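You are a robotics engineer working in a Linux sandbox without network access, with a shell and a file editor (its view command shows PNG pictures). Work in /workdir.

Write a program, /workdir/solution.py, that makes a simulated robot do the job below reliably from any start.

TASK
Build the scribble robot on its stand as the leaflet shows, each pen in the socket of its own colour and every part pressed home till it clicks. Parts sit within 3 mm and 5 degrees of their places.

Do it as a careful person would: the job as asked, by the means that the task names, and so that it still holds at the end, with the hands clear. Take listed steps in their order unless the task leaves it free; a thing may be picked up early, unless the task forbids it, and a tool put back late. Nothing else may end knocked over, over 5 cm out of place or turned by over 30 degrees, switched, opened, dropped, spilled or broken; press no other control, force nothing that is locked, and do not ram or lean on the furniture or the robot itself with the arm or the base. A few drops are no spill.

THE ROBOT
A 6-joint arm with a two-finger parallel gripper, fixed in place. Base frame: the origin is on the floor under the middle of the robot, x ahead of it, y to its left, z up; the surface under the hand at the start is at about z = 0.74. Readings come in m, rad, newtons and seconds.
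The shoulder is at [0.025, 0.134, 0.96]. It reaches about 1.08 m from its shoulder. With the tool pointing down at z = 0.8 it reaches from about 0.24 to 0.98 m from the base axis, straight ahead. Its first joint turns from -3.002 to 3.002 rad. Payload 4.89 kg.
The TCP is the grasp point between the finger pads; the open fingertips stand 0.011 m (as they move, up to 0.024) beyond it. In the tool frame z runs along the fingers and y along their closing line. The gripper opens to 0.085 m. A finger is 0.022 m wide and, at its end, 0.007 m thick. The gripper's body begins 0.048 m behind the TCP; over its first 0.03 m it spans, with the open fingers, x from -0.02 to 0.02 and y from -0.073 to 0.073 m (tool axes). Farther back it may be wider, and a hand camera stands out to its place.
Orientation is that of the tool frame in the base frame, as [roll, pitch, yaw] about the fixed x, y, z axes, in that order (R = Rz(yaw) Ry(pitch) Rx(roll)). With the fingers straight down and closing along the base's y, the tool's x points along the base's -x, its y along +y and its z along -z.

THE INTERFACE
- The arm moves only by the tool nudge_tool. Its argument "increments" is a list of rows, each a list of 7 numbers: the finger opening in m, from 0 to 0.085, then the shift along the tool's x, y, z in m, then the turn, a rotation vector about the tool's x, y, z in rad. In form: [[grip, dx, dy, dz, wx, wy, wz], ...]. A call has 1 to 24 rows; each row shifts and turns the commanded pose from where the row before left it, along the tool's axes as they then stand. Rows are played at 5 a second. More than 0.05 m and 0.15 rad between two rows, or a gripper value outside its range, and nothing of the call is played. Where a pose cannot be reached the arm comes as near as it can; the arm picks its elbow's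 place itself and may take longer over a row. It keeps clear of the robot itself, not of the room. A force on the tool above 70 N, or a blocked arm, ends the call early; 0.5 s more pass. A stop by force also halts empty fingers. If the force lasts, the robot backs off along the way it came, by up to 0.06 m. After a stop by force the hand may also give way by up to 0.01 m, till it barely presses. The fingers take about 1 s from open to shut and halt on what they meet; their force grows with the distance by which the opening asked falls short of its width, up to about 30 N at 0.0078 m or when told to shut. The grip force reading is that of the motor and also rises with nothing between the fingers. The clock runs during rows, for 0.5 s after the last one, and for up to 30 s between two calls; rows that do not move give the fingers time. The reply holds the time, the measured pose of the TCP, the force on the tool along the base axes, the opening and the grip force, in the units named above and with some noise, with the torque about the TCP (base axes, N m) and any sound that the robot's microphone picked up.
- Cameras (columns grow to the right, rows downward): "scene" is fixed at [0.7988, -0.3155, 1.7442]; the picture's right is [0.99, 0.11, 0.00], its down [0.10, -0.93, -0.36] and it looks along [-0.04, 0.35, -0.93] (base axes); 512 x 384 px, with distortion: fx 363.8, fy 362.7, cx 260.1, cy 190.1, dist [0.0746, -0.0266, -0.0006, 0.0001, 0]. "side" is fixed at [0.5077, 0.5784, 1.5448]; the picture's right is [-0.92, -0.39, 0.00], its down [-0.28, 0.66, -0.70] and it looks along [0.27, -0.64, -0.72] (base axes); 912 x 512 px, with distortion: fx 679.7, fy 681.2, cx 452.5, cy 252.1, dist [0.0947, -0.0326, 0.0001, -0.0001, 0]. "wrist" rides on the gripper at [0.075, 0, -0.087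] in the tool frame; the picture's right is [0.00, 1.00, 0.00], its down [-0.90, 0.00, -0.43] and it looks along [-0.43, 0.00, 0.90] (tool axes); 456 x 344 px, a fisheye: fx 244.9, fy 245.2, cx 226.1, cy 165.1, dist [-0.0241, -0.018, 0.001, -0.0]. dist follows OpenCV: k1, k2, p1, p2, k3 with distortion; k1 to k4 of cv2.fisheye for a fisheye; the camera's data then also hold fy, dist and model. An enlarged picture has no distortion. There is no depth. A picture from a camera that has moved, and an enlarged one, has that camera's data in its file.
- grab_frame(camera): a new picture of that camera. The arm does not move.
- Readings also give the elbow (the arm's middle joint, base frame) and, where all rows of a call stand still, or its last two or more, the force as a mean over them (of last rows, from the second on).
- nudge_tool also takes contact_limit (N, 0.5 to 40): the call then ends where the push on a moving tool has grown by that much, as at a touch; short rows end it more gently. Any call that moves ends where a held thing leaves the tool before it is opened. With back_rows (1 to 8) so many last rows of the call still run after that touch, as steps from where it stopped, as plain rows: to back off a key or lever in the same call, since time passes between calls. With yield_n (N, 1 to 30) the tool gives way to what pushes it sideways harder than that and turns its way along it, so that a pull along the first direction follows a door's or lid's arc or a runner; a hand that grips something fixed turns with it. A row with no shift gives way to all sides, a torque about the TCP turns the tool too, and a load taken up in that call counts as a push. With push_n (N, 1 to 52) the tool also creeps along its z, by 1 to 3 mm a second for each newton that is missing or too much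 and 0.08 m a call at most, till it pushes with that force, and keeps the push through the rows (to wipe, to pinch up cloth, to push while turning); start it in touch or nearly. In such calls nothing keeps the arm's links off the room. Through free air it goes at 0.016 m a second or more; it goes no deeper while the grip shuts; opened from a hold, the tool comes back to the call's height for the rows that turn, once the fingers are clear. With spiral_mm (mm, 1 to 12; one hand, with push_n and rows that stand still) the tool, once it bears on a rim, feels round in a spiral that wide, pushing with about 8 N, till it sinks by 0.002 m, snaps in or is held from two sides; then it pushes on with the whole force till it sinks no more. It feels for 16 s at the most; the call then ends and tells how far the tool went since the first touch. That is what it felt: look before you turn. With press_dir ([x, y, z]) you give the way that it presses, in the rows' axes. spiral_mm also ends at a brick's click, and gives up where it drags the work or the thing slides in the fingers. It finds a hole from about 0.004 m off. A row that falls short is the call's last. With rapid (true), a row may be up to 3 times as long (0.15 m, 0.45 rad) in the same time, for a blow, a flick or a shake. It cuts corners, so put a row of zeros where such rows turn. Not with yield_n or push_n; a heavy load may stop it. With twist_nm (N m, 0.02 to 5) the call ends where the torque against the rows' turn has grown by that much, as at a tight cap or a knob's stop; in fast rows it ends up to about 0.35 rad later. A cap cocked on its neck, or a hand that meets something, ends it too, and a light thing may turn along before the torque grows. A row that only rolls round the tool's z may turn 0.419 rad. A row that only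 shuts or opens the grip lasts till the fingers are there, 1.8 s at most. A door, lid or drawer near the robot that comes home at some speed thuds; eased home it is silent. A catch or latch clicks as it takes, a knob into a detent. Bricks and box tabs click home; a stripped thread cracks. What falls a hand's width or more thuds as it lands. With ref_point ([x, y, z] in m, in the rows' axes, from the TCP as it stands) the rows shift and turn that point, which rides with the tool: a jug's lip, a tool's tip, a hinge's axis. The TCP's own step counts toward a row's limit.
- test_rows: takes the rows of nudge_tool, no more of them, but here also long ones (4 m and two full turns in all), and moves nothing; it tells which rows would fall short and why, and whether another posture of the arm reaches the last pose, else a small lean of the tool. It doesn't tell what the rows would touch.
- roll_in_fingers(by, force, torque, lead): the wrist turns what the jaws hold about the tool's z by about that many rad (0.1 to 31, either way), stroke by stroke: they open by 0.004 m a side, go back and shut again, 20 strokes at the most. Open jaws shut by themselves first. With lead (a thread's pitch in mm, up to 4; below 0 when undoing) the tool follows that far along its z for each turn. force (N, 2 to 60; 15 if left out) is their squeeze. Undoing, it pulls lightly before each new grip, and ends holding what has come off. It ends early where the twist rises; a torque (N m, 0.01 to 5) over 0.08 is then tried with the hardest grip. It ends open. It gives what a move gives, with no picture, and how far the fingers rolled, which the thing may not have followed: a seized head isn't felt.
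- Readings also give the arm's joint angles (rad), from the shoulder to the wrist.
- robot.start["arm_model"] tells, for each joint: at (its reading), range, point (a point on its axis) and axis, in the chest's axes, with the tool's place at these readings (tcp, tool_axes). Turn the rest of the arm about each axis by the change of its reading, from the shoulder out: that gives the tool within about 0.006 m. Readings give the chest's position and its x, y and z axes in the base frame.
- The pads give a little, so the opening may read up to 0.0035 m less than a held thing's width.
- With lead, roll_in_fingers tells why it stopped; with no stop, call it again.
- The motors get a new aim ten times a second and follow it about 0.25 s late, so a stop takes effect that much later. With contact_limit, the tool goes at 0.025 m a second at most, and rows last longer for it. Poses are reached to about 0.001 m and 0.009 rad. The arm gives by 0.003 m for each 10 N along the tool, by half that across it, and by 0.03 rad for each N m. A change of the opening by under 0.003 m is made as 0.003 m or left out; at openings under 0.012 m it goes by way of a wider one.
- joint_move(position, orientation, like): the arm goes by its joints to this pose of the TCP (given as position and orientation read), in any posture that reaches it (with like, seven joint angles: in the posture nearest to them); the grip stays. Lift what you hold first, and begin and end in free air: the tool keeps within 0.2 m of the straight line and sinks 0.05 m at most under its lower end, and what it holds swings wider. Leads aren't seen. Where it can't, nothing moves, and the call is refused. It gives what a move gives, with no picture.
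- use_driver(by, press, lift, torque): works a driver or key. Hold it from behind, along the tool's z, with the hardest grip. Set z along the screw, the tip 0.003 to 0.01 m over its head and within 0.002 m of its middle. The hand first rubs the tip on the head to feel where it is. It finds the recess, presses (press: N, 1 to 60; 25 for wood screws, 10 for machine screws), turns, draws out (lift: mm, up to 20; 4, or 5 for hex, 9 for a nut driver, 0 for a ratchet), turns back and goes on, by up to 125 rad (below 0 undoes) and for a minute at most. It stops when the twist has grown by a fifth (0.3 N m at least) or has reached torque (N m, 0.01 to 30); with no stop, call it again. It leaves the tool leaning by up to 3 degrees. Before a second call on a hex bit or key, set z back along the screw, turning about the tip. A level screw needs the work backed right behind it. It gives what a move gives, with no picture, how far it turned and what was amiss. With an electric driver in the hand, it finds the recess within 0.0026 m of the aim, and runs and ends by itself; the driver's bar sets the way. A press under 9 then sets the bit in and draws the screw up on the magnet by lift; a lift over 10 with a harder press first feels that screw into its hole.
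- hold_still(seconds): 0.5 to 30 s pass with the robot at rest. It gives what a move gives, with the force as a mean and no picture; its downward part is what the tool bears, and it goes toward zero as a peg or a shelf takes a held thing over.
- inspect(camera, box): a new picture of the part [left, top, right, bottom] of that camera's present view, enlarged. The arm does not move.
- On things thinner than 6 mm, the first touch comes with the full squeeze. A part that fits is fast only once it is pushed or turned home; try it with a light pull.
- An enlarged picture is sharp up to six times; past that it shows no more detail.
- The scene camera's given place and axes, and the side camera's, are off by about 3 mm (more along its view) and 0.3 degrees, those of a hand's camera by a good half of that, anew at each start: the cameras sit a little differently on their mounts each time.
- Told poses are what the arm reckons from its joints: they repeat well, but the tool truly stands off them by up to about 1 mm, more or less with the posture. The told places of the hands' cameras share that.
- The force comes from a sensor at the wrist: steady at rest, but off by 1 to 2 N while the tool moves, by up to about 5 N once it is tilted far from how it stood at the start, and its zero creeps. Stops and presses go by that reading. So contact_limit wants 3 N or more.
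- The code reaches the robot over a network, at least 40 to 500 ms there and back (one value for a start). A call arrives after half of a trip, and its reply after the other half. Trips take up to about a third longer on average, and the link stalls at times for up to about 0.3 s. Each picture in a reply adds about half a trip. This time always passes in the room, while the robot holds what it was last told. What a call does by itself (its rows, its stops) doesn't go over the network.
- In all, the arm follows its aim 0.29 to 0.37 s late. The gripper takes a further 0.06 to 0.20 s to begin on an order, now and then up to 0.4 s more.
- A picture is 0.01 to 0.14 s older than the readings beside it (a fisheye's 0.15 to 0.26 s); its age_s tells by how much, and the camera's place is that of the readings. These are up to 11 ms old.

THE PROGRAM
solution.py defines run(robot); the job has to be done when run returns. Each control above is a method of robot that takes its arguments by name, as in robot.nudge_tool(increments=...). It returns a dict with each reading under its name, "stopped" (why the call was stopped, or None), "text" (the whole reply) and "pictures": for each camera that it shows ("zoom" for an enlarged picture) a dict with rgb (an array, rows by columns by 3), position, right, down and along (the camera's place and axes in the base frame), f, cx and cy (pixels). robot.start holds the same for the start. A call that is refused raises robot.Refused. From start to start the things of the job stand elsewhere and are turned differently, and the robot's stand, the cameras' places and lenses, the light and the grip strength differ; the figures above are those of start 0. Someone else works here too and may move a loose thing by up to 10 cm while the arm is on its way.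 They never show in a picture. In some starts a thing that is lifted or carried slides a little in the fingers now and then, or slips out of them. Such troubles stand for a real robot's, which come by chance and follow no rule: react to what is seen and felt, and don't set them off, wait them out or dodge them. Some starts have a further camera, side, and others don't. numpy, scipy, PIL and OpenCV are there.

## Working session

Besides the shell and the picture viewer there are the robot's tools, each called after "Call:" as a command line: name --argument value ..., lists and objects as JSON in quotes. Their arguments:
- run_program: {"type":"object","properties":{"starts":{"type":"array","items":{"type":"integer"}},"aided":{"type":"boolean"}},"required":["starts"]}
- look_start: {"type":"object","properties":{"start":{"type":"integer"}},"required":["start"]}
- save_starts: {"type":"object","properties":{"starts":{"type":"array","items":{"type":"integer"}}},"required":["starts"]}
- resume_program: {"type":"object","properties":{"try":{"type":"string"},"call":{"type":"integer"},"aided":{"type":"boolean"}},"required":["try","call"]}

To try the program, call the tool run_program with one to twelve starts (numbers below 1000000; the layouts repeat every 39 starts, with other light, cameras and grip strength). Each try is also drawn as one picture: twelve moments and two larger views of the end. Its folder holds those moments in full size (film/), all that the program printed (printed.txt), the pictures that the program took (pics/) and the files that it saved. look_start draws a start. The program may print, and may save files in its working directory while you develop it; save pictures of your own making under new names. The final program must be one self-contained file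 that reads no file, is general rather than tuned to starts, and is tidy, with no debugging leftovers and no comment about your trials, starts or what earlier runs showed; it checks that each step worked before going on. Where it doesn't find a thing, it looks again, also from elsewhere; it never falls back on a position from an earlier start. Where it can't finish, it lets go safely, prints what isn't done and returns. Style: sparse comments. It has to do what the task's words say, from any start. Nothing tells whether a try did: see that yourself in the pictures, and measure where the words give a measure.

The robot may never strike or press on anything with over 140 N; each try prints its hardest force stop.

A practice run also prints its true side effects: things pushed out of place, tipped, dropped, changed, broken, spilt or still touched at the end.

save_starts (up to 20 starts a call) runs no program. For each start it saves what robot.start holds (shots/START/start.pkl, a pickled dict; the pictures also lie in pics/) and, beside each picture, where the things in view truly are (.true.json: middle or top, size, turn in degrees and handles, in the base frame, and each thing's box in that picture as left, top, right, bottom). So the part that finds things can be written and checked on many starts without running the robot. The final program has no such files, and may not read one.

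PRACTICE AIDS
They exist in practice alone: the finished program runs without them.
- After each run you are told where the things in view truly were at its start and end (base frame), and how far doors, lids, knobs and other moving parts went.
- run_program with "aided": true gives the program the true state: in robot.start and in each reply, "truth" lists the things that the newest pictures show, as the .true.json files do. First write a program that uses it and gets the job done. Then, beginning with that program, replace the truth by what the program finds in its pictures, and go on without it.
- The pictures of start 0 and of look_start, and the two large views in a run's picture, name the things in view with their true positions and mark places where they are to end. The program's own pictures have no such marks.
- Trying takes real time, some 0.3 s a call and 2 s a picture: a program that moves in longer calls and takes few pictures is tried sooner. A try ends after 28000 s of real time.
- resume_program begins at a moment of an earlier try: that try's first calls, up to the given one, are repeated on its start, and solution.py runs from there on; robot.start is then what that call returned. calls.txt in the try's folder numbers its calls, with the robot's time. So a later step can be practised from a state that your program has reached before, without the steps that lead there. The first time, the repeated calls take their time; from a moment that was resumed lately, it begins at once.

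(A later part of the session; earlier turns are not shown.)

```bash
cd /workdir; cat m/e_room.py
```

```text
# ---------------------------------------------------------------- planning

WRIST_RADIUS = 62.0


class Room:
    """What is known to stand where."""

    def __init__(self, kinematics):
        self.kinematics, self.parts = kinematics, leaflet_steps()
        self.deck = self.board = None
        self.leaflet = None     # its foot's pose and its width; till it is seen, it may be anywhere behind the board
        self.chance = np.random.default_rng(0).random

    def follow_deck(self):
        """Moves the board, and what lies on it, to where the deck now is."""
        board = upright(self.deck) @ inv(ON_STAND)
        for part in self.parts:
            if part.T is not None:
                part.T = board @ inv(self.board) @ part.T
        self.board = board

    def other_parts(self, part):
        return [(p.kind.solids, self.deck @ p.seat if p.fitted else p.T)
                for p in self.parts if p is not part and p.T is not None]

    def bodies(self, without=None):
        holders = [(p.kind.holder, self.board @ p.home) for p in self.parts if p.home is not None and p.kind.holder]
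        return [(DECK, self.deck), (STAND, self.deck), *holders, *self.other_parts(without)]

    def floors(self, point):
        """The heights of the table, board and deck on which a part seen near a point may lie."""
        off_board = (np.abs(apply(inv(self.board), point)[:2]) - BOARD[:2] / 2).max()
        over_deck = norm(point[:2] - self.deck[:2, 3]) < 90 and point[2] > self.deck[2, 3] - 15
        top = self.board[2, 3]
        return list(compress((top - BOARD[2], top, self.deck[2, 3]), (off_board > -70, off_board < 20, over_deck)))

    def under_deck(self, kind, T):
        P = apply(inv(self.deck) @ T, corners(kind.solids))
        return P[:, 2].max() < 0 and norm(P[:, :2], axis=1).min() < 79

    def in_socket(self, part, T):
        kind, off = part.kind, inv(self.deck @ part.seat) @ T
        return (off[2, 3] < kind.depth - 3 and norm(apply(off, (0, 0, kind.nose))[:2]) < 3 and lean(off) < 0.15
                and (kind.turns != 1 or abs(heading(off)) < 0.07))

    def pushed_clear(self, T, joints, outline, height=OVERHEAD):
        """The nearest pose that has hand and wrist so high above the board, and short of the leaflet."""
        P = apply(T, np.vstack([outline, self.kinematics.wrist(joints)]))
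        radius = np.r_[np.zeros(len(outline)), [WRIST_RADIUS] * 3]
        rise = max(0, self.board[2, 3] + height - (P[:, 2] - radius).min()) * UP
        leaflet, width = self.leaflet or (self.board @ shift(0, BOARD[1] / 2 + 20, -BOARD[2]), 2 * BOARD[0])
        x, y, z = apply(inv(leaflet), P + rise).T
        near = (np.abs(x) - radius < width / 2 + 50) & (z - radius < 285)
        beyond = (y + 1.15 * radius + 10 - 0.55 * z)[near].max(initial=0)
        return shift(*(rise - beyond * leaflet[:3, 1])) @ T


@dataclass
class Route:
    T: np.ndarray       # the part's pose
    grasp: Grasp
    back: float         # the open hand comes down this far back along its fingers
    out: np.ndarray     # the level shift after which the part can go straight up


class Planner:
    """Finds grasps of one part that are in reach and keep clear of everything else."""

    def __init__(self, room, part):
        self.room, self.part, self.kind, self.routes = room, part, part.kind, {}
        rim = block(*BOARD[:2], -1, 0)
        self.things = surface(room.bodies(part))
        self.cloud = np.vstack([self.things, apply(room.board, rim.on_edges(rim.sharp, 5)[0])])
        self.own = surface([(part.kind.solids, np.eye(4))])
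        self.axes = np.array([grasp.tool[:3, :3] for grasp in part.kind.grasps])

    def clear(self, tools, boxes):
        for tool in tools:
            P = apply(inv(self.room.board) @ tool, box_corners(boxes))
            floor = np.where((np.abs(P[:, :2]) < BOARD[:2] / 2).all(1), 0, -BOARD[2])
            if (P[:, 2] - floor).min() < 1 or distance_to_boxes(self.cloud, boxes, tool) < 0.3:
                return False
        return True

    def clear_way_up(self, tool, via, boxes):
        top = shift(z=max(0, self.room.board[2, 3] + OVERHEAD - via[2, 3])) @ via
        return self.clear(line(tool, via, 8) + line(via, top, 12), boxes)

    def in_reach(self, tool, outline):
        room, kinematics = self.room, self.room.kinematics
        joints = kinematics.solve(tool)
        if joints is None or not np.allclose(room.pushed_clear(tool, joints, outline, -99), tool):
            return False
        wrist = apply(tool, kinematics.wrist(joints))
        free = min(wrist[:, 2].min() - room.board[2, 3], norm(self.things - wrist[:, None], axis=2).min())
        return free > WRIST_RADIUS and kinematics.solve(room.pushed_clear(tool, joints, outline)) is not None

    def way_in(self, tool, boxes):
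        """How far back along its fingers the hand comes down to get to a pose; None if it cannot."""
        outline = box_corners(boxes)
        if self.clear([tool], boxes) and self.in_reach(tool, outline):
            for back in (45, 25, 80):
                start = tool @ shift(z=-back)
                if self.clear_way_up(tool, start, boxes) and self.in_reach(start, outline):
                    return back
        return None

    def slides_freely(self, T, way, give):
        gaps = [distance_to_solids(self.things, self.kind.solids, S) for S in line(T, shift(*way) @ T, 4)]
        return min(gaps) > min(gaps[0], 0) - give

    def ways_out(self, T, tool):
        if not self.room.under_deck(self.kind, T):
            yield np.zeros(3)
            return
        outward = unit((tool[:3, 3] - self.room.deck[:3, 3]) * (1, 1, 0))
        for distance, angle in product(range(10, 100, 10), (0, 0.5, -0.5, 1, -1)):
            out = apply(turn(z=angle), distance * outward + 3 * UP)
            if not self.room.under_deck(self.kind, shift(*out) @ T) and self.slides_freely(T, out, 0.5):
                yield out

    def route(self, T, grasp):
        """How the hand gets to the part at T and away with it; None if it cannot."""
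        tool, boxes = T @ grasp.tool, hand_boxes(grasp.width, grasp.opening)
        back = self.way_in(tool, boxes)
        for out in self.ways_out(T, tool) if back else ():
            if self.clear_way_up(tool, shift(*out) @ tool, boxes):
                return Route(T, grasp, back, out)
        return None

    def downward(self, T):
        """Which grasps of the part at T have the fingers point downward and close about level."""
        _, y, z = (T[2, :3] @ self.axes).T
        return (z < -0.48) & (np.abs(y) < 0.45)

    def first_route(self, poses, usable, i):
        grasp = self.kind.grasps[i]
        for T in compress(poses, usable[:, i]):
            key = T.tobytes(), i
            if key not in self.routes:
                pinched = distance_to_boxes(self.own, hand_boxes(grasp.width, grasp.width), grasp.tool)
                self.routes[key] = self.route(T, grasp) if pinched > -0.4 else None
            if self.routes[key]:
                return self.routes[key]
        return None

    def link(self, start, goal, tries):
        """The routes at both ends for the best grasp that takes the part from one pose to another."""
        starts, goals = self.kind.alike(start), self.kind.alike(goal)
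        at_start, at_goal = (np.array([self.downward(T) for T in poses]) for poses in (starts, goals))
        picks = ((i, self.first_route(starts, at_start, i)) for i in np.flatnonzero(at_start.any(0) & at_goal.any(0)))
        for i, pick in islice(((i, pick) for i, pick in picks if pick), tries):
            put = self.first_route(goals, at_goal, i)
            if put:
                return pick, put
        return None

    def to_seat(self, start, tries):
        seat, lying = self.room.deck @ self.part.seat, lean(start) > 0.3
        if lying and self.kind.stands:
            return None
        routes = self.link(start, seat, tries)
        if not routes and lying and self.kind.turns == 2:
            routes = self.link(start, seat @ turn(z=np.pi), tries)
        return routes

    def resting_places(self, sides):
        """Poses in which the part can be left: on free patches of the board, or in its holder."""
        room, kind = self.room, self.kind
        grid = apply(room.board, lattice(span(220, 20), span(80, 20), [0]))
        free = cKDTree(self.things[:, :2]).query(grid[:, :2])[0]
        patches = list(islice(peaks(grid, np.minimum(free, 60) - 0.03 * norm(grid[:, :2], axis=1), -99, 70), 4))
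        for side, patch, yaw in product(sides, patches, np.radians(range(0, 360, 30))):
            T = pose(patch, (0, 0, yaw)) @ shift(*-apply(side, self.own).mean(0)[:2]) @ side
            if distance_to_solids(self.things, kind.solids, T) > 4:
                yield T
        if kind.holder and self.part.home is not None:
            yield room.board @ self.part.home

    def plan(self):
        """Routes to the seat or, failing that, to a place where the part can be taken better."""
        start, kind, last_resort = self.part.T, self.kind, None
        routes = self.to_seat(start, 200)
        if routes:
            return *routes, True
        for place in self.resting_places(kind.sides[not kind.stands:]):
            upturned = kind.stands and place[2, 2] > start[2, 2] + 0.5
            if not last_resort or upturned or not kind.stands or lean(place) < 0.3:
                routes = self.link(start, place, 30)
                if routes and (upturned or self.to_seat(place, 60)):
                    return *routes, False
                last_resort = last_resort or routes
        return last_resort and (*last_resort, False)

    def pushes(self):
        """Level shifts of the part, with the tool's tilt; the first ones leave it with most room."""
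        room, own, found = self.room, apply(self.part.T, self.own), []
        standing = cKDTree(self.things[self.things[:, 2] > own[:, 2].min() + 2, :2])
        for angle, length in product(np.radians(np.arange(0, 360, 30) + 30 * self.room.chance()), (20, 35, 50, 80)):
            way = apply(turn(z=angle), (length, 0, 0))
            before, after = (np.abs(apply(inv(room.board), own.mean(0) + s * way)[:2]) for s in (0, 1))
            if (after < np.maximum(before, BOARD[:2] / 2 - 40)).all() and self.slides_freely(self.part.T, way, 2.5):
                merit = np.minimum(standing.query((own + way)[:, :2])[0], 45).mean()
                merit -= after @ (0.05, 0.15) + 0.12 * length + 0.05 * norm((own.mean(0) + way)[:2])
                found += [(merit - 12 * abs(tilt), way, tilt) for tilt in span(1, 0.35)]
        return [f[1:] for f in sorted(found, key=lambda f: -f[0])]

    def push(self):
        """Where the shut fingers start, how they get there, and the shift that they give the part."""
        T, boxes = self.part.T, hand_boxes(0, 0)
        own = apply(T, self.own)
        middles = [own.mean(0), *(apply(T, s.middle) for s in self.kind.solids if s.radius > 12 and len(own) > 1)]
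        for way, tilt in self.pushes():
            ahead = unit(way)
            if self.kind is SWITCH and ahead @ T[:3, 2] < -0.6:     # that would be on its button
                continue
            for middle, quarter, high in product(middles, range(4), (False, True)):
                z = max(own[:, 2].min() + 2, high * middle[2] - 3) + 11 * abs(np.sin(tilt))
                tool = pointing_down((*middle[:2], z), np.arctan2(way[1], way[0]) + quarter * np.pi / 2, tilt)
                tool = tool @ shift(z=-finger_reach(0))
                while distance_to_boxes(own, boxes, tool) < 2:
                    tool = shift(*-1.5 * ahead) @ tool
                end = shift(*way + 2 * ahead) @ tool
                if distance_to_boxes(own, boxes, shift(*4 * ahead) @ tool) < 0.5 and self.clear(line(tool, end, 6), boxes):
                    back = self.way_in(end, boxes) and self.way_in(tool, boxes)
                    if back and all(distance_to_boxes(own, boxes, S) > 0.5 for S in line(tool, tool @ shift(z=-back), 6)):
                        return tool, end, back, self.way_in(end, boxes)
        raise Trouble("the hand cannot get at it")
```

```bash
cd /workdir; cat m/f_build.py
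```

```text
# ---------------------------------------------------------------- the job

class Builder:
    def __init__(self, robot):
        self.robot, self.arm = robot, Arm(robot)
        self.room = Room(self.arm.kinematics)
        self.held = None    # the part in the hand
        self.grip = None    # its pose in the tool's frame
        self.grasp = None

    # ---- moving

    def move(self, *goals, **options):
        arrived = self.arm.move(*goals, **options)
        if self.held and self.arm.gap < 4:
            self.held = None
            raise Trouble("it slipped out of the fingers")
        return arrived

    def outline(self):
        P = box_corners(hand_boxes(0, 85))
        return np.vstack([P, apply(self.grip, corners(self.held.kind.solids))]) if self.held else P

    def travel(self, goal, opening=85.0, down=False):
        """Goes up, and across above everything, till the hand is over a pose or down at it."""
        arm, kinematics, outline = self.arm, self.arm.kinematics, self.outline()
        start, first, last = arm.aim, arm.joints, kinematics.solve(goal)
        if last is None:
            raise Trouble("a pose is out of reach")
        speed = 22 if self.held else 35
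        rows = int(max(norm(goal[:2, 3] - start[:2, 3]) / speed, np.abs(last - first)[3:].sum() / 0.12)) + 1
        way = []
        for s in np.linspace(0, 1, rows + 1):
            joints, T = first + s * (last - first), between(start, goal, s)
            if 0 < s < 1:
                T = placed(kinematics.forward(joints)[0], T[:3, 3])
            way.append(self.room.pushed_clear(T, joints, outline))
        arrived = way[0][2, 3] < start[2, 3] + 3 or self.move(way[0], speed=speed)
        if not self.held:
            arm.opening = opening
        if not (arrived and self.move(*way[1:], *[way[-1], goal] * down, speed=36, rest=2)):
            raise Trouble("the arm was stopped on its way")

    # ---- finding the deck

    def look(self, around, radius, without=None):
        """A close picture, with the things that may hide something in it."""
        near = [(solids, T) for solids, T in self.room.bodies(without)
                if solids is not without and norm(T[:2, 3] - np.reshape(around, (-1, 3)).mean(0)[:2]) < 170]
        if self.held and self.held is not without:
            near.append((self.held.kind.solids, self.arm.T @ self.grip))
        return self.arm.look(around, radius, near)

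    def measure_deck(self, around, radius, reach):
        """Fits the deck anew in a close picture; False if it is not about where it was."""
        room, step = self.room, reach / 6
        view = self.look(around, radius, DECK) if room.board is not None else self.arm.look(around, radius)
        poses = [room.deck @ turn(z=a) for a in span(reach / 80, 0.02)]
        T, _ = match([view], DECK, poses, lattice(span(reach, step), span(reach, step), [0]), step)
        T, share = fit([view], DECK, T, (3, 3, 3, 0.01, 0.01, 0.03), 1.5 * step)
        if share > 0.55:
            room.deck = T
        return share > 0.55

    def vantage(self, x, y, yaw):
        """Goes high above a place, to look across a line at the given yaw from the robot's side."""
        yaw = yaw + np.pi / 2 * (1 if np.sin(yaw) * x - np.cos(yaw) * y > 0 else -1)
        T = pointing_down((x, y, TABLE + 315), yaw) @ shift(x=25)
        while self.arm.kinematics.solve(T) is None and norm(T[:2, 3]) > 400:
            T = placed(T, T[:3, 3] * (0.97, 0.97, 1))
        if self.room.board is None:
            self.move(T, rest=2)
        else:
            self.travel(T)

    def locate_deck(self):
        """Finds the deck from afar and ends above it; tells whether the board has moved."""
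        room, before = self.room, self.room.deck

        def guesses():
            if before is not None:
                yield *before[:2, 3], heading(before)
            else:
                T, score = max((find_deck(View(p)) for p in self.robot.start["pictures"].values()),
                               key=lambda found: found[1])
                if score > 0.3:
                    yield *T[:2, 3], heading(T)
            for x, y in ((720, 0), (450, 0), (650, 350), (650, -350)):
                yield x, y, np.pi / 2

        for x, y, yaw in guesses():
            self.vantage(x, y, yaw)
            T, score = find_deck(self.arm.look())
            if score > 0.3 and norm(T[:2, 3] - (x, y)) + 100 * abs(np.sin(heading(T) - yaw)) > 35:
                self.vantage(*T[:2, 3], heading(T))
                T, score = find_deck(self.arm.look())
            for room.deck in [T] * (score > 0.3) + [before] * (before is not None):
                if any(self.measure_deck(room.deck[:3, 3], 88, reach) for reach in (9, 18)):
                    moved = room.board is None or norm((room.board @ ON_STAND - room.deck)[:2, 3]) > 3
                    if moved:
                        room.follow_deck()
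                    return moved
            room.deck = before
        raise Trouble("the deck was not found")

    def locate_leaflet(self):
        picture = self.robot.grab_frame(camera="scene")["pictures"]["scene"]
        T, score = find_leaflet(View(picture), self.room.board)
        self.room.leaflet = (T, np.ptp(corners(LEAFLET)[:, 0])) if score > 0.5 else None

    def calibrate(self):
        """Works out the camera's true place on the hand, and its colour cast, from views of the deck."""
        arm, room = self.arm, self.room
        seen = [(arm.T, inv(arm.T @ arm.mount) @ room.deck)]
        for yaw, tilt, height in ((heading(arm.T), 0, 110), (heading(room.deck), 0.45, 165),
                                  (heading(room.deck), 0, 110)):
            T = pointing_down(room.deck[:3, 3] + height * UP, yaw, tilt) @ shift(x=-5)
            if arm.kinematics.solve(T) is not None:
                self.travel(T)
                if not self.measure_deck(room.deck[:3, 3], 88, 5):
                    raise Trouble("the deck is not where it was seen")
                seen.append((arm.T, inv(arm.T @ arm.mount) @ room.deck))
        marks = np.c_[disc(40, 4), np.zeros(4)]

        def misses(x):
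            mount, deck = arm.mount @ pose(x[:3], x[3:6]), room.deck @ pose(x[6:9], x[9:])
            off = [(apply(tool @ mount @ view, marks) - apply(deck, marks)) / (0.15, 0.15, 0.3)
                   for tool, view in seen]
            return np.r_[np.ravel(off), x[:3] / 2.5, x[3:6] / 0.005]

        x = least_squares(misses, np.zeros(12), x_scale="jac").x
        if np.abs(misses(x)).max() > 12:
            raise Trouble("the views of the deck disagree")
        arm.mount, room.deck = arm.mount @ pose(x[:3], x[3:6]), room.deck @ pose(x[6:9], x[9:])
        room.follow_deck()
        view = arm.look(room.deck[:3, 3], 88)
        wood = np.median(sample(view.rgb, view.project(apply(room.deck, lattice(span(45, 3), span(45, 3), [0])))), 0)
        arm.balance = np.array([1.175, 1, 0.78]) * wood[1] / wood

    # ---- finding the parts

    def survey(self):
        """Finds the parts standing in their holders, the most colourful first."""
        room, views = self.room, []
        for side in (-1, 1):
            self.vantage(*apply(room.board, (150 * side, 0, 0))[:2], heading(room.board))
            views.append(self.arm.look(apply(room.board, (190 * side, 0, 30)), 160))
        for part in reversed(room.parts):
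            known = room.other_parts(part)
            found = [f for view in views for f in find_standing(part.kind, view, room.board, known)]
            T, score = max(found, key=lambda f: f[1], default=(None, 0))
            if score > 0.33:
                part.T, part.home = T, inv(room.board) @ T

    def viewpoints(self, point, height, tilts, count):
        """Takes the camera to so many places, well apart, from which it looks straight at a point."""
        arm, room, options, rays = self.arm, self.room, [], []
        for tilt, yaw in product(tilts, np.radians(range(0, 360, 30))):
            T = pointing_down((0, 0, room.board[2, 3] + height), yaw, tilt)
            ray, eye = (T @ arm.mount)[:3, 2:].T
            T = shift(*(point - eye - ray * (point[2] - eye[2]) / ray[2])) @ T
            joints = arm.kinematics.solve(T)
            if joints is not None and np.allclose(room.pushed_clear(T, joints, self.outline()), T):
                if unhidden(point[None], (T @ arm.mount)[:3, 3], [(DECK[:1] + STAND, room.deck)])[0]:
                    options.append((T, ray, joints, tilts.index(tilt)))
        for _ in range(count):
            options = [o for o in options if all(o[1] @ ray < 0.82 for ray in rays)]
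            if options:
                T, ray, *_ = min(options, key=lambda o: norm(o[2] - arm.joints) + 4 * o[3])
                rays.append(ray)
                self.travel(T)
                yield

    def examine(self, part, spot):
        """Looks closely from three sides at a spot where the part may be; gives its pose and a score."""
        size = norm(corners(part.kind.solids) - part.kind.solids[0].middle, axis=1).max()
        views = [self.look(spot, size + 18, part)
                 for _ in self.viewpoints(spot, OVERHEAD + 35, (0, -0.25, 0.3, -0.5, 0.6), 3)]
        if len(views) < 2:
            return None, 0.0
        T, score = find_lying(part.kind, views, spot, self.room.floors(spot))
        if part.kind.turns == 2 and T[:3, 0] @ (self.room.deck @ part.seat)[:3, 0] < 0:
            T = T @ turn(z=np.pi)
        return T, score

    def sightings(self, part):
        """Spots with the part's paint: on the board, under the deck and on the table round about."""
        room, paint = self.room, part.kind.solids[0].paint
        grid = apply(room.board, lattice(span(520, 5), span(230, 5), np.arange(-19, 105, 6)))
        best, second, fresh = np.zeros(len(grid)), np.zeros(len(grid)), np.ones(len(grid), bool)
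        known = [([s for s in DECK if s.paint == paint] + STAND, room.deck), *room.other_parts(part)]
        side = np.sign(part.home[0, 3]) if part.home is not None else 1
        rounds = [*[((x * side, 0), (0, 0.3)) for x in (130, -130)],
                  *[(at, (-0.5, -0.25)) for at in ((55, -45), (-55, -45), (55, 65), (-55, 65))],
                  *[((x * side, 0), (0.3, 0, 0.6)) for x in (350, -350)]]
        for at, tilts in rounds:
            point = apply(room.board, (*at, 8))
            for _ in self.viewpoints(point, OVERHEAD + 70, tilts, 2):
                view = self.arm.look()
                q = view.project(grid)
                merit = sample(view.blobs(paint, point, known + view.blockers), q) * view.shows(q)
                best, second = np.maximum(best, merit), np.maximum(second, np.minimum(best, merit))
            for spot in islice(peaks(grid, (second + 0.3 * np.minimum(best, 2 * second)) * fresh, 0.2, 30), 3):
                yield spot
                fresh &= norm(grid - spot, axis=1) > 22

    def search(self, part, likely=None):
        """Finds a lost part, or one that has just been left at about a pose."""
        first = [] if likely is None else [apply(likely, part.kind.solids[0].middle)]
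        part.T, best = None, 0.45
        for spot in chain(first, self.sightings(part)):
            T, score = self.examine(part, spot)
            if score > best:
                part.T, part.examined, best = T, True, score
            if score > 0.62:
                break
        if part.T is None:
            raise Trouble("it was not found")

    def measure_part(self, part, reach):
        """Fits a part anew in a close picture; False if it is not about where it was."""
        room, kind, T, step = self.room, part.kind, part.T, max(reach / 10, 0.5)
        standing = lean(T) < 0.2
        at_home = standing and part.home is not None and norm((room.board @ part.home - T)[:3, 3]) < 5
        view = self.look(apply(T, corners(kind.solids[:3])), reach + 4, part)
        angles = [0] if standing and not kind.turns else span(0.03 * reach, 0.05)
        poses = [about(apply(T, kind.solids[0].middle), turn(z=a)) @ T for a in angles]
        T, score = match([view], kind.solids, poses, lattice(span(reach, step), span(reach, step), [0]), step)
        T, _ = match([view], kind.solids, [T], lattice(span(1.5, 0.25), span(1.5, 0.25), [0]), 0.25, False)
        play = kind.play if standing else 0.003
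        sigma = 2, 2, 0.15, play, play, 0.1 if len(angles) > 1 else 1e-4
        T, share = fit([view], kind.solids, T, sigma, 1.0 if play > 0.01 else 0.5, shift(*T[:3, 3]))
        if min(score, share) < 0.4:
            return False
        part.T = T
        if at_home:
            part.home = inv(room.board) @ upright(T)
        return True

    def measure_grip(self):
        """Finds how the part now sits in the fingers: as before, or slid and turned between the pads."""
        arm, solids = self.arm, self.held.kind.solids
        T = arm.T @ self.grip
        view = self.look(apply(T, corners(solids)), 7, self.held)
        across = arm.T[:3, 1]
        down = unit(across * across[2] - UP)
        pads = placed(arm.T, apply(arm.T, (0, 0, 16)))
        pads[:3, :3] = np.c_[np.cross(across, down), across, down]
        offsets = lattice([0], span(1.5, 0.25), span(0.5, 0.25)) @ pads[:3, :3].T
        T, _ = match([view], solids, [T], offsets, 0.25, False)
        T, share = fit([view], solids, T, (0.15, 1, 0.3, 0.01, 0.006, 0.03), 0.4, pads)
        poses = [pads @ turn(y=a) @ inv(pads) @ T for a in span(0.4, 0.02)]
        offsets = lattice(span(1.8, 0.6), [0], np.arange(-6, 14, 0.3)) @ pads[:3, :3].T
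        slid, _ = match([view], solids, poses, offsets, 0.3, False)
        slid, better = fit([view], solids, slid, (0.6, 1, 2, 0.01, 0.03, 0.03), 0.5, pads)
        before, after = (view.project(apply(S, corners(solids))) for S in (T, slid))
        moved = norm(after - before, axis=1).mean() / view.pixels_per_mm(pads[:3, 3])
        self.grip = inv(arm.T) @ (slid if better > share + 0.05 and moved > 0.4 else T)

    # ---- taking and leaving a part

    def pick_up(self, part, route):
        arm, grasp = self.arm, route.grasp
        self.travel(route.T @ grasp.tool @ shift(z=-route.back), grasp.opening, down=True)
        part.T, self.grasp = route.T, grasp
        seen = self.measure_part(part, 3) or part.examined
        T, tool, part.T = part.T, part.T @ grasp.tool, None
        if not seen:
            raise Trouble("it is not where it was seen")
        if not (arm.move(tool @ shift(z=-20)) and arm.move(tool, contact_limit=5)):
            if norm((arm.T - tool)[:3, 3]) > 2.5:
                self.let_go(route.back)
                raise Trouble("the fingers met something")
            arm.move(shift(z=1) @ arm.aim)
        arm.jaws(0)
        if not -3.6 < arm.gap - grasp.width < 2:
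            self.let_go(route.back)
            raise Trouble("the fingers did not close on it")
        self.held, self.grip = part, inv(arm.T) @ T
        self.measure_grip()
        if not self.room.in_socket(part, T):
            way = route.out * UP, route.out, route.out + (part.kind.rim + 10) * UP
            if not self.move(*[shift(*step) @ arm.aim for step in way], contact_limit=12):
                self.move(tool, contact_limit=5)
                self.let_go(route.back)
                raise Trouble("it did not come free")

    def let_go(self, back=45):
        """Opens the fingers and draws back; gives the pose in which the part was left."""
        T = self.arm.T @ self.grip if self.held else None
        self.held = None
        self.arm.jaws(self.grasp.opening)
        self.arm.move(self.arm.aim @ shift(z=-back))
        return T

    def lay_down(self, part, place, back=45):
        self.travel(place @ inv(self.grip))
        self.measure_grip()
        self.move(shift(z=part.kind.rim * (lean(place) < 0.2) + 10) @ place @ inv(self.grip), speed=22)
        self.move(shift(z=-3) @ place @ inv(self.grip), contact_limit=4)
        self.search(part, self.let_go(back))

    def put_aside(self, part):
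        """Leaves the held part in its holder or on the board, wherever the present grip allows."""
        planner, grasp, kind = Planner(self.room, part), replace(self.grasp, tool=inv(self.grip)), part.kind
        places = [T for place in planner.resting_places(kind.sides[not kind.stands:]) for T in kind.alike(place)]
        places.sort(key=lambda T: round((T @ grasp.tool)[2, 2], 1))
        self.lay_down(part, next((T for T in places if planner.route(T, grasp)), places[0]))

    def push_free(self, part):
        """Slides a part that cannot be gripped to where there is more room."""
        arm = self.arm
        start, end, back, away = Planner(self.room, part).push()
        self.travel(start @ shift(z=-back), 0, down=True)
        T, part.T = part.T, None
        if arm.move(start, contact_limit=4):
            arm.move(end, speed=3, contact_limit=6)
            T = shift(*(arm.T - start)[:2, 3]) @ T
            arm.move(between(arm.aim, start, min(1, 1.5 / (norm((arm.aim - start)[:3, 3]) + 1e-3))))
        arm.move(arm.aim @ shift(z=-max(back, away)))
        self.search(part, T)

    # ---- putting a part in

    def over_seat(self, height):
        """The tool's pose that has the held part this high above its seat."""
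        return self.room.deck @ self.held.seat @ shift(z=height) @ inv(self.grip)

    def height(self):
        return (self.arm.T @ self.grip - self.room.deck @ self.held.seat)[2, 3]

    def steer(self, goal):
        """Brings the nose over its socket, as closely as the arm's steps of about 1 mm allow."""
        arm, nose = self.arm, (0, 0, self.held.kind.nose)
        self.move(goal, rest=1)
        for _ in range(4):
            miss = (apply(goal @ self.grip, nose) - apply(arm.T @ self.grip, nose))[:2]
            if np.abs(miss).max() < 0.58:
                break
            if norm(miss) > 4:
                raise Trouble("its socket is out of reach")
            self.move(shift(*(0.7 * miss * (np.abs(miss) > 0.5))) @ arm.aim, rest=1)

    def press(self, force, depth):
        self.move(shift(z=-depth) @ self.arm.aim, speed=3, contact_limit=max(force - max(self.arm.force[2], 0), 3))

    def enter(self, part):
        arm, kind = self.arm, part.kind
        socket = apply(self.room.deck @ part.seat, (0, 0, kind.nose + kind.depth))
        self.travel(self.over_seat(kind.depth + 6))
        if not self.measure_deck(socket, 70, 6):
            raise Trouble("the deck is not where it was seen")
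        self.measure_grip()
        arm.clicked = False
        for attempt, aside in enumerate((0, 0, 1, -1, 1j, -1j, 2, -2)):
            self.move(self.over_seat(kind.depth + 6), speed=22, rest=2)
            self.measure_deck(socket, 60, 2)
            self.measure_grip()
            aside *= np.exp(1j * heading(arm.T))
            self.steer(shift(aside.real, aside.imag) @ self.over_seat(kind.depth + 3))
            self.move(shift(z=-kind.depth - 5) @ arm.aim, contact_limit=4)
            for force in (8, 13)[:attempt + 1]:
                if self.height() > kind.depth - 3:
                    self.press(force, 7)
            if self.height() < kind.depth - 3:
                return
            self.move(shift(z=8) @ arm.aim, speed=8)
        raise Trouble("it did not enter its socket")

    def insert(self, part):
        """Presses the part home. A slanting hand would press askew, so that only sets it in."""
        arm, room, slanting = self.arm, self.room, False
        if not room.in_socket(part, arm.T @ self.grip):
            self.enter(part)
            slanting = lean(arm.T) < np.pi - 0.35
        for force in (13, 19, 25, 31, 38):
            if not arm.clicked and not (slanting and self.height() < part.kind.depth / 2):
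                self.press(force, max(self.height(), 0) + 5 + force / 2.5)
        if arm.clicked:
            self.let_go()
            return self.check(part)
        self.measure_grip()
        if room.in_socket(part, arm.T @ self.grip):
            part.T, part.examined = self.let_go(), True
        if self.held or not slanting:
            raise Trouble("it did not click")

    def check(self, part):
        """A part that has clicked counts as fitted unless it is seen away from its seat."""
        room, middle = self.room, part.kind.solids[0].middle
        part.T, part.fitted = room.deck @ part.seat, True
        if not self.measure_part(part, 2):
            self.locate_deck()
            seat = apply(room.deck @ part.seat, middle)
            T, score = self.examine(part, seat)
            if score > 0.62 and norm(apply(T, middle) - seat) > 5:
                part.T, part.examined, part.fitted = T, True, False
                raise Trouble("it is not in its place")

    # ---- the steps in their order

    def prepare(self):
        for tries_left in (2, 1, 0):
            try:
                self.locate_deck()
                self.calibrate()
                return self.survey()
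            except Trouble:
                if not tries_left:
                    raise

    def advance(self, part):
        """Takes the part one step nearer to its seat."""
        room = self.room
        if self.held:
            return self.insert(part)
        if part.T is None:
            self.search(part)
        plan = Planner(room, part).plan()
        if plan and not part.examined:
            pick = plan[0]
            self.travel(pick.T @ pick.grasp.tool @ shift(z=-pick.back), pick.grasp.width + 30)
            if not self.measure_part(part, 10):
                part.T = None
                raise Trouble("it is not where it was seen")
            plan = Planner(room, part).plan()
        if not plan:
            return self.push_free(part)
        pick, put, direct = plan
        if direct:
            part.seat = inv(room.deck) @ put.T
        self.pick_up(part, pick)
        return self.insert(part) if direct else self.lay_down(part, put.T, put.back)

    def fit_part(self, part):
        troubles, self.arm.clicked = Counter(), False
        for _ in range(20):
            try:
                self.advance(part)
            except Trouble as trouble:
                troubles[str(trouble)] += 1
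                if troubles[str(trouble)] > 4:
                    raise
                print(f"{part.name}: {trouble}; trying again")
                moved = self.locate_deck()
                self.locate_leaflet()
                if self.held and not moved:
                    with suppress(Trouble):
                        self.put_aside(part)
            if part.fitted:
                return
        raise Trouble("it could not be brought to its socket")

    def leave(self):
        with suppress(Trouble):
            if self.held:
                self.put_aside(self.held)
        with suppress(Trouble):
            if self.room.board is not None:
                self.vantage(*apply(self.room.board, (0, -120, 0))[:2], heading(self.room.board))


def run(robot):
    builder = Builder(robot)
    try:
        builder.prepare()
        for part in builder.room.parts:
            builder.fit_part(part)
    except (Trouble, robot.Refused) as trouble:
        print("Stopped:", trouble)
    builder.leave()
    missing = [part.name for part in builder.room.parts if not part.fitted]
    print("Not fitted: " + ", ".join(missing) if missing else "All parts have clicked home.")
```

```bash
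cd /workdir; cat m/z_dev.py m/y_drop.py tr.py t_ex.py t_why2.py t_plan.py; ls runs | tail -30
```

```text
# ===== development only =====
import pickle, time, traceback, sys
np.set_printoptions(precision=2, suppress=True, linewidth=220)
LOG, OUT, CTX = [], [], {}
def say(*a):
    OUT.append(' '.join(map(str, a)))
def rel(T):
    return 'None' if T is None else '%s %s' % (np.round(T[:3, 3], 2), np.round(np.degrees(rotvec(T)), 1))
_take, _look, _fit, _match, _nudge, _run, _lying, _plan = Arm.take, Arm.look, fit, match, Arm.nudge, run, find_lying, Planner.plan
def take(self, r):
    CTX['r'] = r
    return _take(self, r)
def look(self, around=None, radius=0.0, blockers=()):
    v = _look(self, around, radius, blockers)
    b = CTX.get('b');f = sys._getframe(1)
    while f.f_code.co_name in ('look', '<listcomp>'): f = f.f_back
    LOG.append(dict(tag=f.f_code.co_name, pic=v.picture, T=v.T, tool=self.T, gap=self.gap, balance=self.balance, deck=b.room.deck, board=b.room.board, around=around,
                    held=b.held and b.held.name, grip=b.grip, fits=[], truth=CTX['r'].get('truth'), t=CTX['r']['time_s'], part=CTX.get('part'),
                    parts=[(p.name, p.T, p.home, p.seat, p.fitted) for p in b.room.parts]))
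    return v
def fit(views, solids, T, *a, **k):
    B, share = _fit(views, solids, T, *a, **k)
    b = CTX['b'];name = 'deck' if solids is DECK else next(p.name for p in b.room.parts if p.kind.solids is solids)
    LOG[-1]['fits'].append((name, T, B, share))
    tag = LOG[-1]['tag']
    if tag in ('measure_grip', 'examine'):
        CTX.setdefault('sh', []).append('%.2f/%.2f' % (CTX['score'], share))
    elif name == 'deck':
        say('  #%d deck  sc %.2f sh %.2f  d %s' % (len(LOG) - 1, CTX['score'], share, rel(inv(b.room.deck) @ B)))
    else:
        say('  #%d %s sc %.2f sh %.2f  on board %s' % (len(LOG) - 1, name, CTX['painted'], share, rel(inv(b.room.board) @ B)))
    return B, share
def match(*a):
    T, s = _match(*a);CTX['score'] = s
    if len(a) == 5: CTX['painted'] = s
    return T, s
def find_lying(kind, views, spot, floors):
    CTX['sh'] = [];t = time.process_time();T, s = _lying(kind, views, spot, floors);B = inv(CTX['b'].room.board)
    LOG[-1]['fits'].append((CTX['part'], T, T, s))
    say('  #%d EXAMINE' % (len(LOG) - 1), apply(B, spot).round(), 'n', len(views), 'low %.1f' % apply(B @ T, corners(kind.solids))[:, 2].min(), 'score %.2f' % s, apply(B @ T, kind.solids[0].middle), 'axis', (B @ T)[:3, 2], 'cpu %.1f' % (time.process_time() - t))
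    return T, s
def plan(self):
    t = time.process_time();r = _plan(self)
    if not r: return say('  NOPLAN cpu %.1f' % (time.process_time() - t))
    pick, put, direct = r;g = pick.grasp
    say('  plan', 'direct' if direct else 'STAGE ' + rel(inv(self.room.board) @ put.T), 'w', g.width, g.opening, 'tips', apply(g.tool, (0, 0, finger_reach(g.width))).round(1), 'tilt %.0f/%.0f' % tuple(180 - np.degrees(lean(x.T @ g.tool)) for x in (pick, put)),
        'back', pick.back, 'out', pick.out, 'cpu %.1f' % (time.process_time() - t))
    return r
Planner.plan = plan
_push = Planner.push
def push(self):
    t = time.process_time();r = _push(self);B = inv(self.room.board)
    say('  PUSH tips', apply(B @ r[0], (0, 0, 24.3)).round(), 'to', apply(B @ r[1], (0, 0, 24.3)).round(), 'tilt %.0f' % (180 - np.degrees(lean(r[0]))), 'cpu %.1f' % (time.process_time() - t))
    return r
Planner.push = push
def nudge(self, steps, **o):
    ok = _nudge(self, steps, **o);r = CTX['r'];b = CTX.get('b');CTX['calls'] = CTX.get('calls', 0) + 1
    heard = [l for l in r['text'].splitlines() if 'heard' in l]
    off = inv(b.room.deck @ b.held.seat) @ self.T @ b.grip if b and b.held else None
    if o or heard or not ok or (off is not None and abs(off[:2, 3]).max() < 3):
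        where = rel(shift(z=-b.held.kind.nose) @ off @ shift(z=b.held.kind.nose)) if off is not None else ''
        st = r['stopped'] or ''
        say('    t%.0f' % r['time_s'], *o.values(), where, 'F', r['contact_force'], 'gap %.1f' % self.gap, *heard, 'touch' if 'as much as was asked' in st else '!STOP ' + st[:70] if st else '')
    return ok
Arm.take, Arm.look, Arm.nudge = take, look, nudge
def traced(name):
    f = getattr(Builder, name)
    def g(self, *a, **k):
        names = [x.name for x in a if isinstance(x, Part)]
        if names: CTX['part'] = names[0]
        say('==', name, *names, 't%.0f' % CTX['r']['time_s'], 'call', CTX.get('calls', 0) + len(LOG) + 1)
        try:
            return f(self, *a, **k)
        except Trouble as e:
            if not hasattr(e, 'said'): say('!! TROUBLE in', name, e);e.said = 1
            raise
        finally:
            if name == 'survey':
                for p in self.room.parts: say('   ', p.name, rel(p.home))
            if name == 'calibrate': say('    mount', rel(inv(self.arm.told_mount) @ self.arm.mount), 'deck', rel(self.room.deck), self.arm.balance)
    setattr(Builder, name, g)
for _n in ('locate_deck', 'calibrate', 'survey', 'advance', 'insert', 'search', 'lay_down', 'put_aside', 'push_free'):
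    traced(_n)
_ll = Builder.locate_leaflet
def locate_leaflet(self):
    _ll(self);say('  leaflet', self.room.leaflet and rel(inv(self.room.board) @ self.room.leaflet[0]))
Builder.locate_leaflet = locate_leaflet
_mg = Builder.measure_grip
def measure_grip(self, *a, **k):
    G = self.grip;CTX['sh'] = []
    try:
        return _mg(self, *a, **k)
    finally:
        c = apply(inv(G), (0, 0, 18));D = shift(*-c) @ inv(G) @ self.grip @ shift(*c);big = norm(D[:3, 3]) > 1.2 or norm(rotvec(D)) > .035
        say('  #%d grip' % (len(LOG) - 1), *CTX['sh'], 'd', rel(D), '!SLID ' + self.held.name if big else '')
Builder.measure_grip = measure_grip
_init = Builder.__init__
def init(self, robot):
    CTX.pop('b', None);_init(self, robot);CTX['b'] = self
Builder.__init__ = init
def run(robot):
    try:
        _run(robot)
    except Exception:
        say(traceback.format_exc());print(traceback.format_exc()[-300:]);robot.grab_frame(camera='scene');robot.grab_frame(camera='wrist')
    finally:
        open('trace.txt', 'w').write('\n'.join(OUT) + '\n')
        pickle.dump(LOG, open('log.pkl', 'wb'))
        print('slid', sum('!SLID' in l for l in OUT), 'snaps', sum('heard' in l and 'snap' in l for l in OUT), 'cpu %.0f' % time.process_time())
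DROP_P=float(0.6)
RNG=np.random.default_rng(0);DROPPED={}
_nudge2=Arm.nudge
def nudge2(self,steps,**o):
    b=CTX.get('b');f=sys._getframe(1);names=[]
    while f: names.append(f.f_code.co_name);f=f.f_back
    if b and b.held and 'travel' in names and not o:
        mode=DROPPED.setdefault(b.held.name,RNG.choice(['none','lift','cross'],p=[1-DROP_P,DROP_P*.55,DROP_P*.45]))
        side=norm(sum(S[:2,3] for S in steps))>40
        if mode=='lift' or mode=='cross' and side and len(steps)>5:
            DROPPED[b.held.name]='none'
            k=int(RNG.integers(0,max(1,len(steps)-(4 if side else 0))*(.7 if side else 1)+1))
            rows=[[(0 if i<k else (self.gap+6)/1000),*(S[:3,3]/1000).tolist(),*rotvec(S).tolist()] for i,S in enumerate((steps+[np.eye(4)]*2)[:k+2])]
            self.take(self.robot.nudge_tool(increments=rows));say('  DROPPED',b.held.name,mode,'at row',k,'of',len(steps))
            self.take(self.robot.nudge_tool(increments=[[(self.gap+6)/1000]+[0]*6]));self.jaws(0)
            return False
    return _nudge2(self,steps,**o)
Arm.nudge=nudge2
_run2=_run
def _run(robot):
    global RNG
    RNG=np.random.default_rng(int(np.sum(robot.start['pictures']['scene']['rgb'])))
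    builder=Builder(robot);builder.prepare()
    import io,contextlib
    for part in builder.room.parts:
        try:
            with contextlib.redirect_stdout(io.StringIO()): builder.fit_part(part)
        except Trouble as e:
            print('FAILED',part.name,e);say('FAILED',part.name,e);builder.leave();robot.grab_frame(camera='scene')
            if part.name=='motor' or 'deck' in str(e): break
    builder.leave();print('dropped',sum('DROPPED' in l for l in OUT),'troubles',sum('!! TROUBLE' in l for l in OUT))
import sys,re
for r in sys.argv[1:]:
    print('---',r);block=[]
    def flush():
        t=[l for l in block if re.search('TROUBLE|NOPLAN|FAILED',l)]
        if len([l for l in t if 'slipped' not in l])>0:
            seen=set()
            for l in block:
                k=re.sub(r'[#t]\d+|cpu.*','',l)
                if k not in seen: print(l[:140])
                seen.add(k)
    cur=None
    for l in open(f'runs/{r}/trace.txt'):
        if m:=re.match(r'== advance (.*) t\d',l):
            if m[1]!=cur: flush();block=[];cur=m[1]
        if re.search(r'DROPPED|EXAMINE|TROUBLE|STAGE|tilt [3-9]\d|STOP|PUSH|NOPLAN|FAILED',l):
            l=re.sub(r' +',' ',l.strip());l=re.sub(r'(\d)\.\d+(?=[ \]])',lambda m:m[0][:3],l);l=re.sub(r'EXAMINE \[.*?\]','EX',l);l=re.sub(r' back.*? out \[0\. 0\. 0\.\]','',l)
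            block.append(l)
    flush()
exec(open('t_bat.py').read().split("if __name__=='__main__':\n  for a")[0])
from mont import mont
exec(open('t_lib.py').read().split('np.set_printoptions(precision=2,suppress=True,linewidth=200)')[1].split('M0=None')[0])
np.set_printoptions(precision=2,suppress=True,linewidth=200)
DBG=[]
def one(a):
    room,p,L,i=room_of(a);n=1
    while L[i-n]['tag']=='examine' and not L[i-n]['fits']: n+=1
    V=views_of(room,p,L,i,n);S=p.kind.solids;DBG.clear();t=time.process_time()
    T,sc=find_lying(p.kind,V,np.array(L[i]['around']),room.floors(np.array(L[i]['around'])));B=inv(room.board)@T
    txt=f"{a} {p.name} n{n} old {L[i]['fits'][-1][3]:.2f} new {sc:.2f} {apply(B,S[0].middle).round(1)} low {apply(B,corners(S))[:,2].min():.1f} axis {B[:3,2]} {[(s,float(f),r) for s,f,r in DBG]} {time.process_time()-t:.0f}s"
    return txt,cv2.resize(overlay(V[-1],[(S,T)],1.0),(260,260),interpolation=cv2.INTER_AREA)
if __name__=='__main__':
    from multiprocessing import Pool
    cv2.setNumThreads(1);ims=[]
    with Pool(2) as P:
        for txt,im in P.imap(one,sys.argv[1:]): print(txt,flush=True);ims.append(im)
    cv2.imwrite('v/a.png',mont(ims,7,sys.argv[1:]))
exec(open('t_why.py').read().split("if __name__=='__main__':\n  for a")[0])
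def one(a):
    room,p,L,i=room_of(a);pl=Planner(room,p);t=time.time();r=pl.plan();B=inv(room.board)
    if r: o='direct' if r[2] else 'STAGE lean %.0f->%.0f'%(np.degrees(lean(p.T)),np.degrees(lean(r[1].T)));o+=' tilt %d/%d'%(tilt(r[0]),tilt(r[1]))
    else:
        try: s,e,b,_=pl.push();o='noplan PUSH %s %s tilt %.0f'%(apply(B@s,(0,0,24.3)).round(),apply(B@e,(0,0,24.3)).round(),180-np.degrees(lean(s)))
        except Trouble: o='FAIL'
    return '%s %s %s %s %.0fs'%(a,p.name,apply(B@p.T,p.kind.solids[0].middle).round(),o,time.time()-t)
if __name__=='__main__':
    from multiprocessing import Pool
    with Pool(2) as P:
        for txt in P.imap(one,sys.argv[1:]): print(txt,flush=True)
import pickle,glob,json,time,sys
exec(open('final.py').read())
np.set_printoptions(precision=1,suppress=True,linewidth=200)
NAMES={'shaker motor':'motor','off-centre weight':'weight','plug-in switch':'switch','teal block battery':'battery'}
PARTS=leaflet_steps()
def make(n):
    s=pickle.load(open(f'shots/{n}/start.pkl','rb'));th={}
    for f in glob.glob(f'shots/{n}/pics/*.true.json'):
        for t in json.load(open(f))['things']: th[(t['name'],tuple(t['centre']))]=t
    room=Room(Kinematics(s));th=list(th.values())
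    for p,q in zip(room.parts,PARTS): p.kind=q.kind
    T,sc=max((find_deck(View(p)) for p in s['pictures'].values()),key=lambda f:f[1])
    room.deck=pose(T[:3,3],(0,0,np.radians(-45)));room.follow_deck();room.sc=sc
    for t in th:
        nm=NAMES.get(t['name'],t['name'].replace(' felt',''))
        p=next((p for p in room.parts if p.T is None and (p.name==nm or 'lamp' in nm and 'lamp' in p.name)),None)
        if p:
            p.T=pose((*np.array(t['centre'][:2])*1000,765),(0,0,np.radians(t['yaw'])))@shift(-9.2*(nm=='weight'));p.home=inv(room.board)@p.T
    return room
def tilt(r): return round(180-np.degrees(lean(r.T@r.grasp.tool)))
if __name__=='__main__':
  for n in map(int,sys.argv[1:]):
    room=make(n);o=[];t=time.time()
    for p in room.parts:
        if p.T is None: o.append('-');p.T=room.deck@p.seat;p.fitted=True;continue
        try:
            a,b,d=Planner(room,p).plan();g=a.grasp
            o.append(('' if d else 'STAGE')+'%d/%.0f'%(tilt(a),apply(g.tool,(0,0,finger_reach(g.width)))[2])+('n' if g.opening-g.width<10 else '')+('' if g.width==p.kind.holds[0][3] else 'X'))
        except Trouble: o.append('FAIL')
        p.fitted=True
    print(n,*o,'%.2f'%room.sc,room.deck[:2,3],'%.1fs'%(time.time()-t),flush=True)
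019_start13
019_start9
020_start1
020_start14
020_start18
020_start19
020_start20
020_start21
020_start22
020_start23
020_start28
020_start36
020_start8
020_start9
021_start2
021_start25
021_start26
021_start29
021_start32
021_start4
021_start5
021_start7
022_start2
022_start27
022_start30
022_start33
022_start34
022_start4
022_start5
022_start7
```

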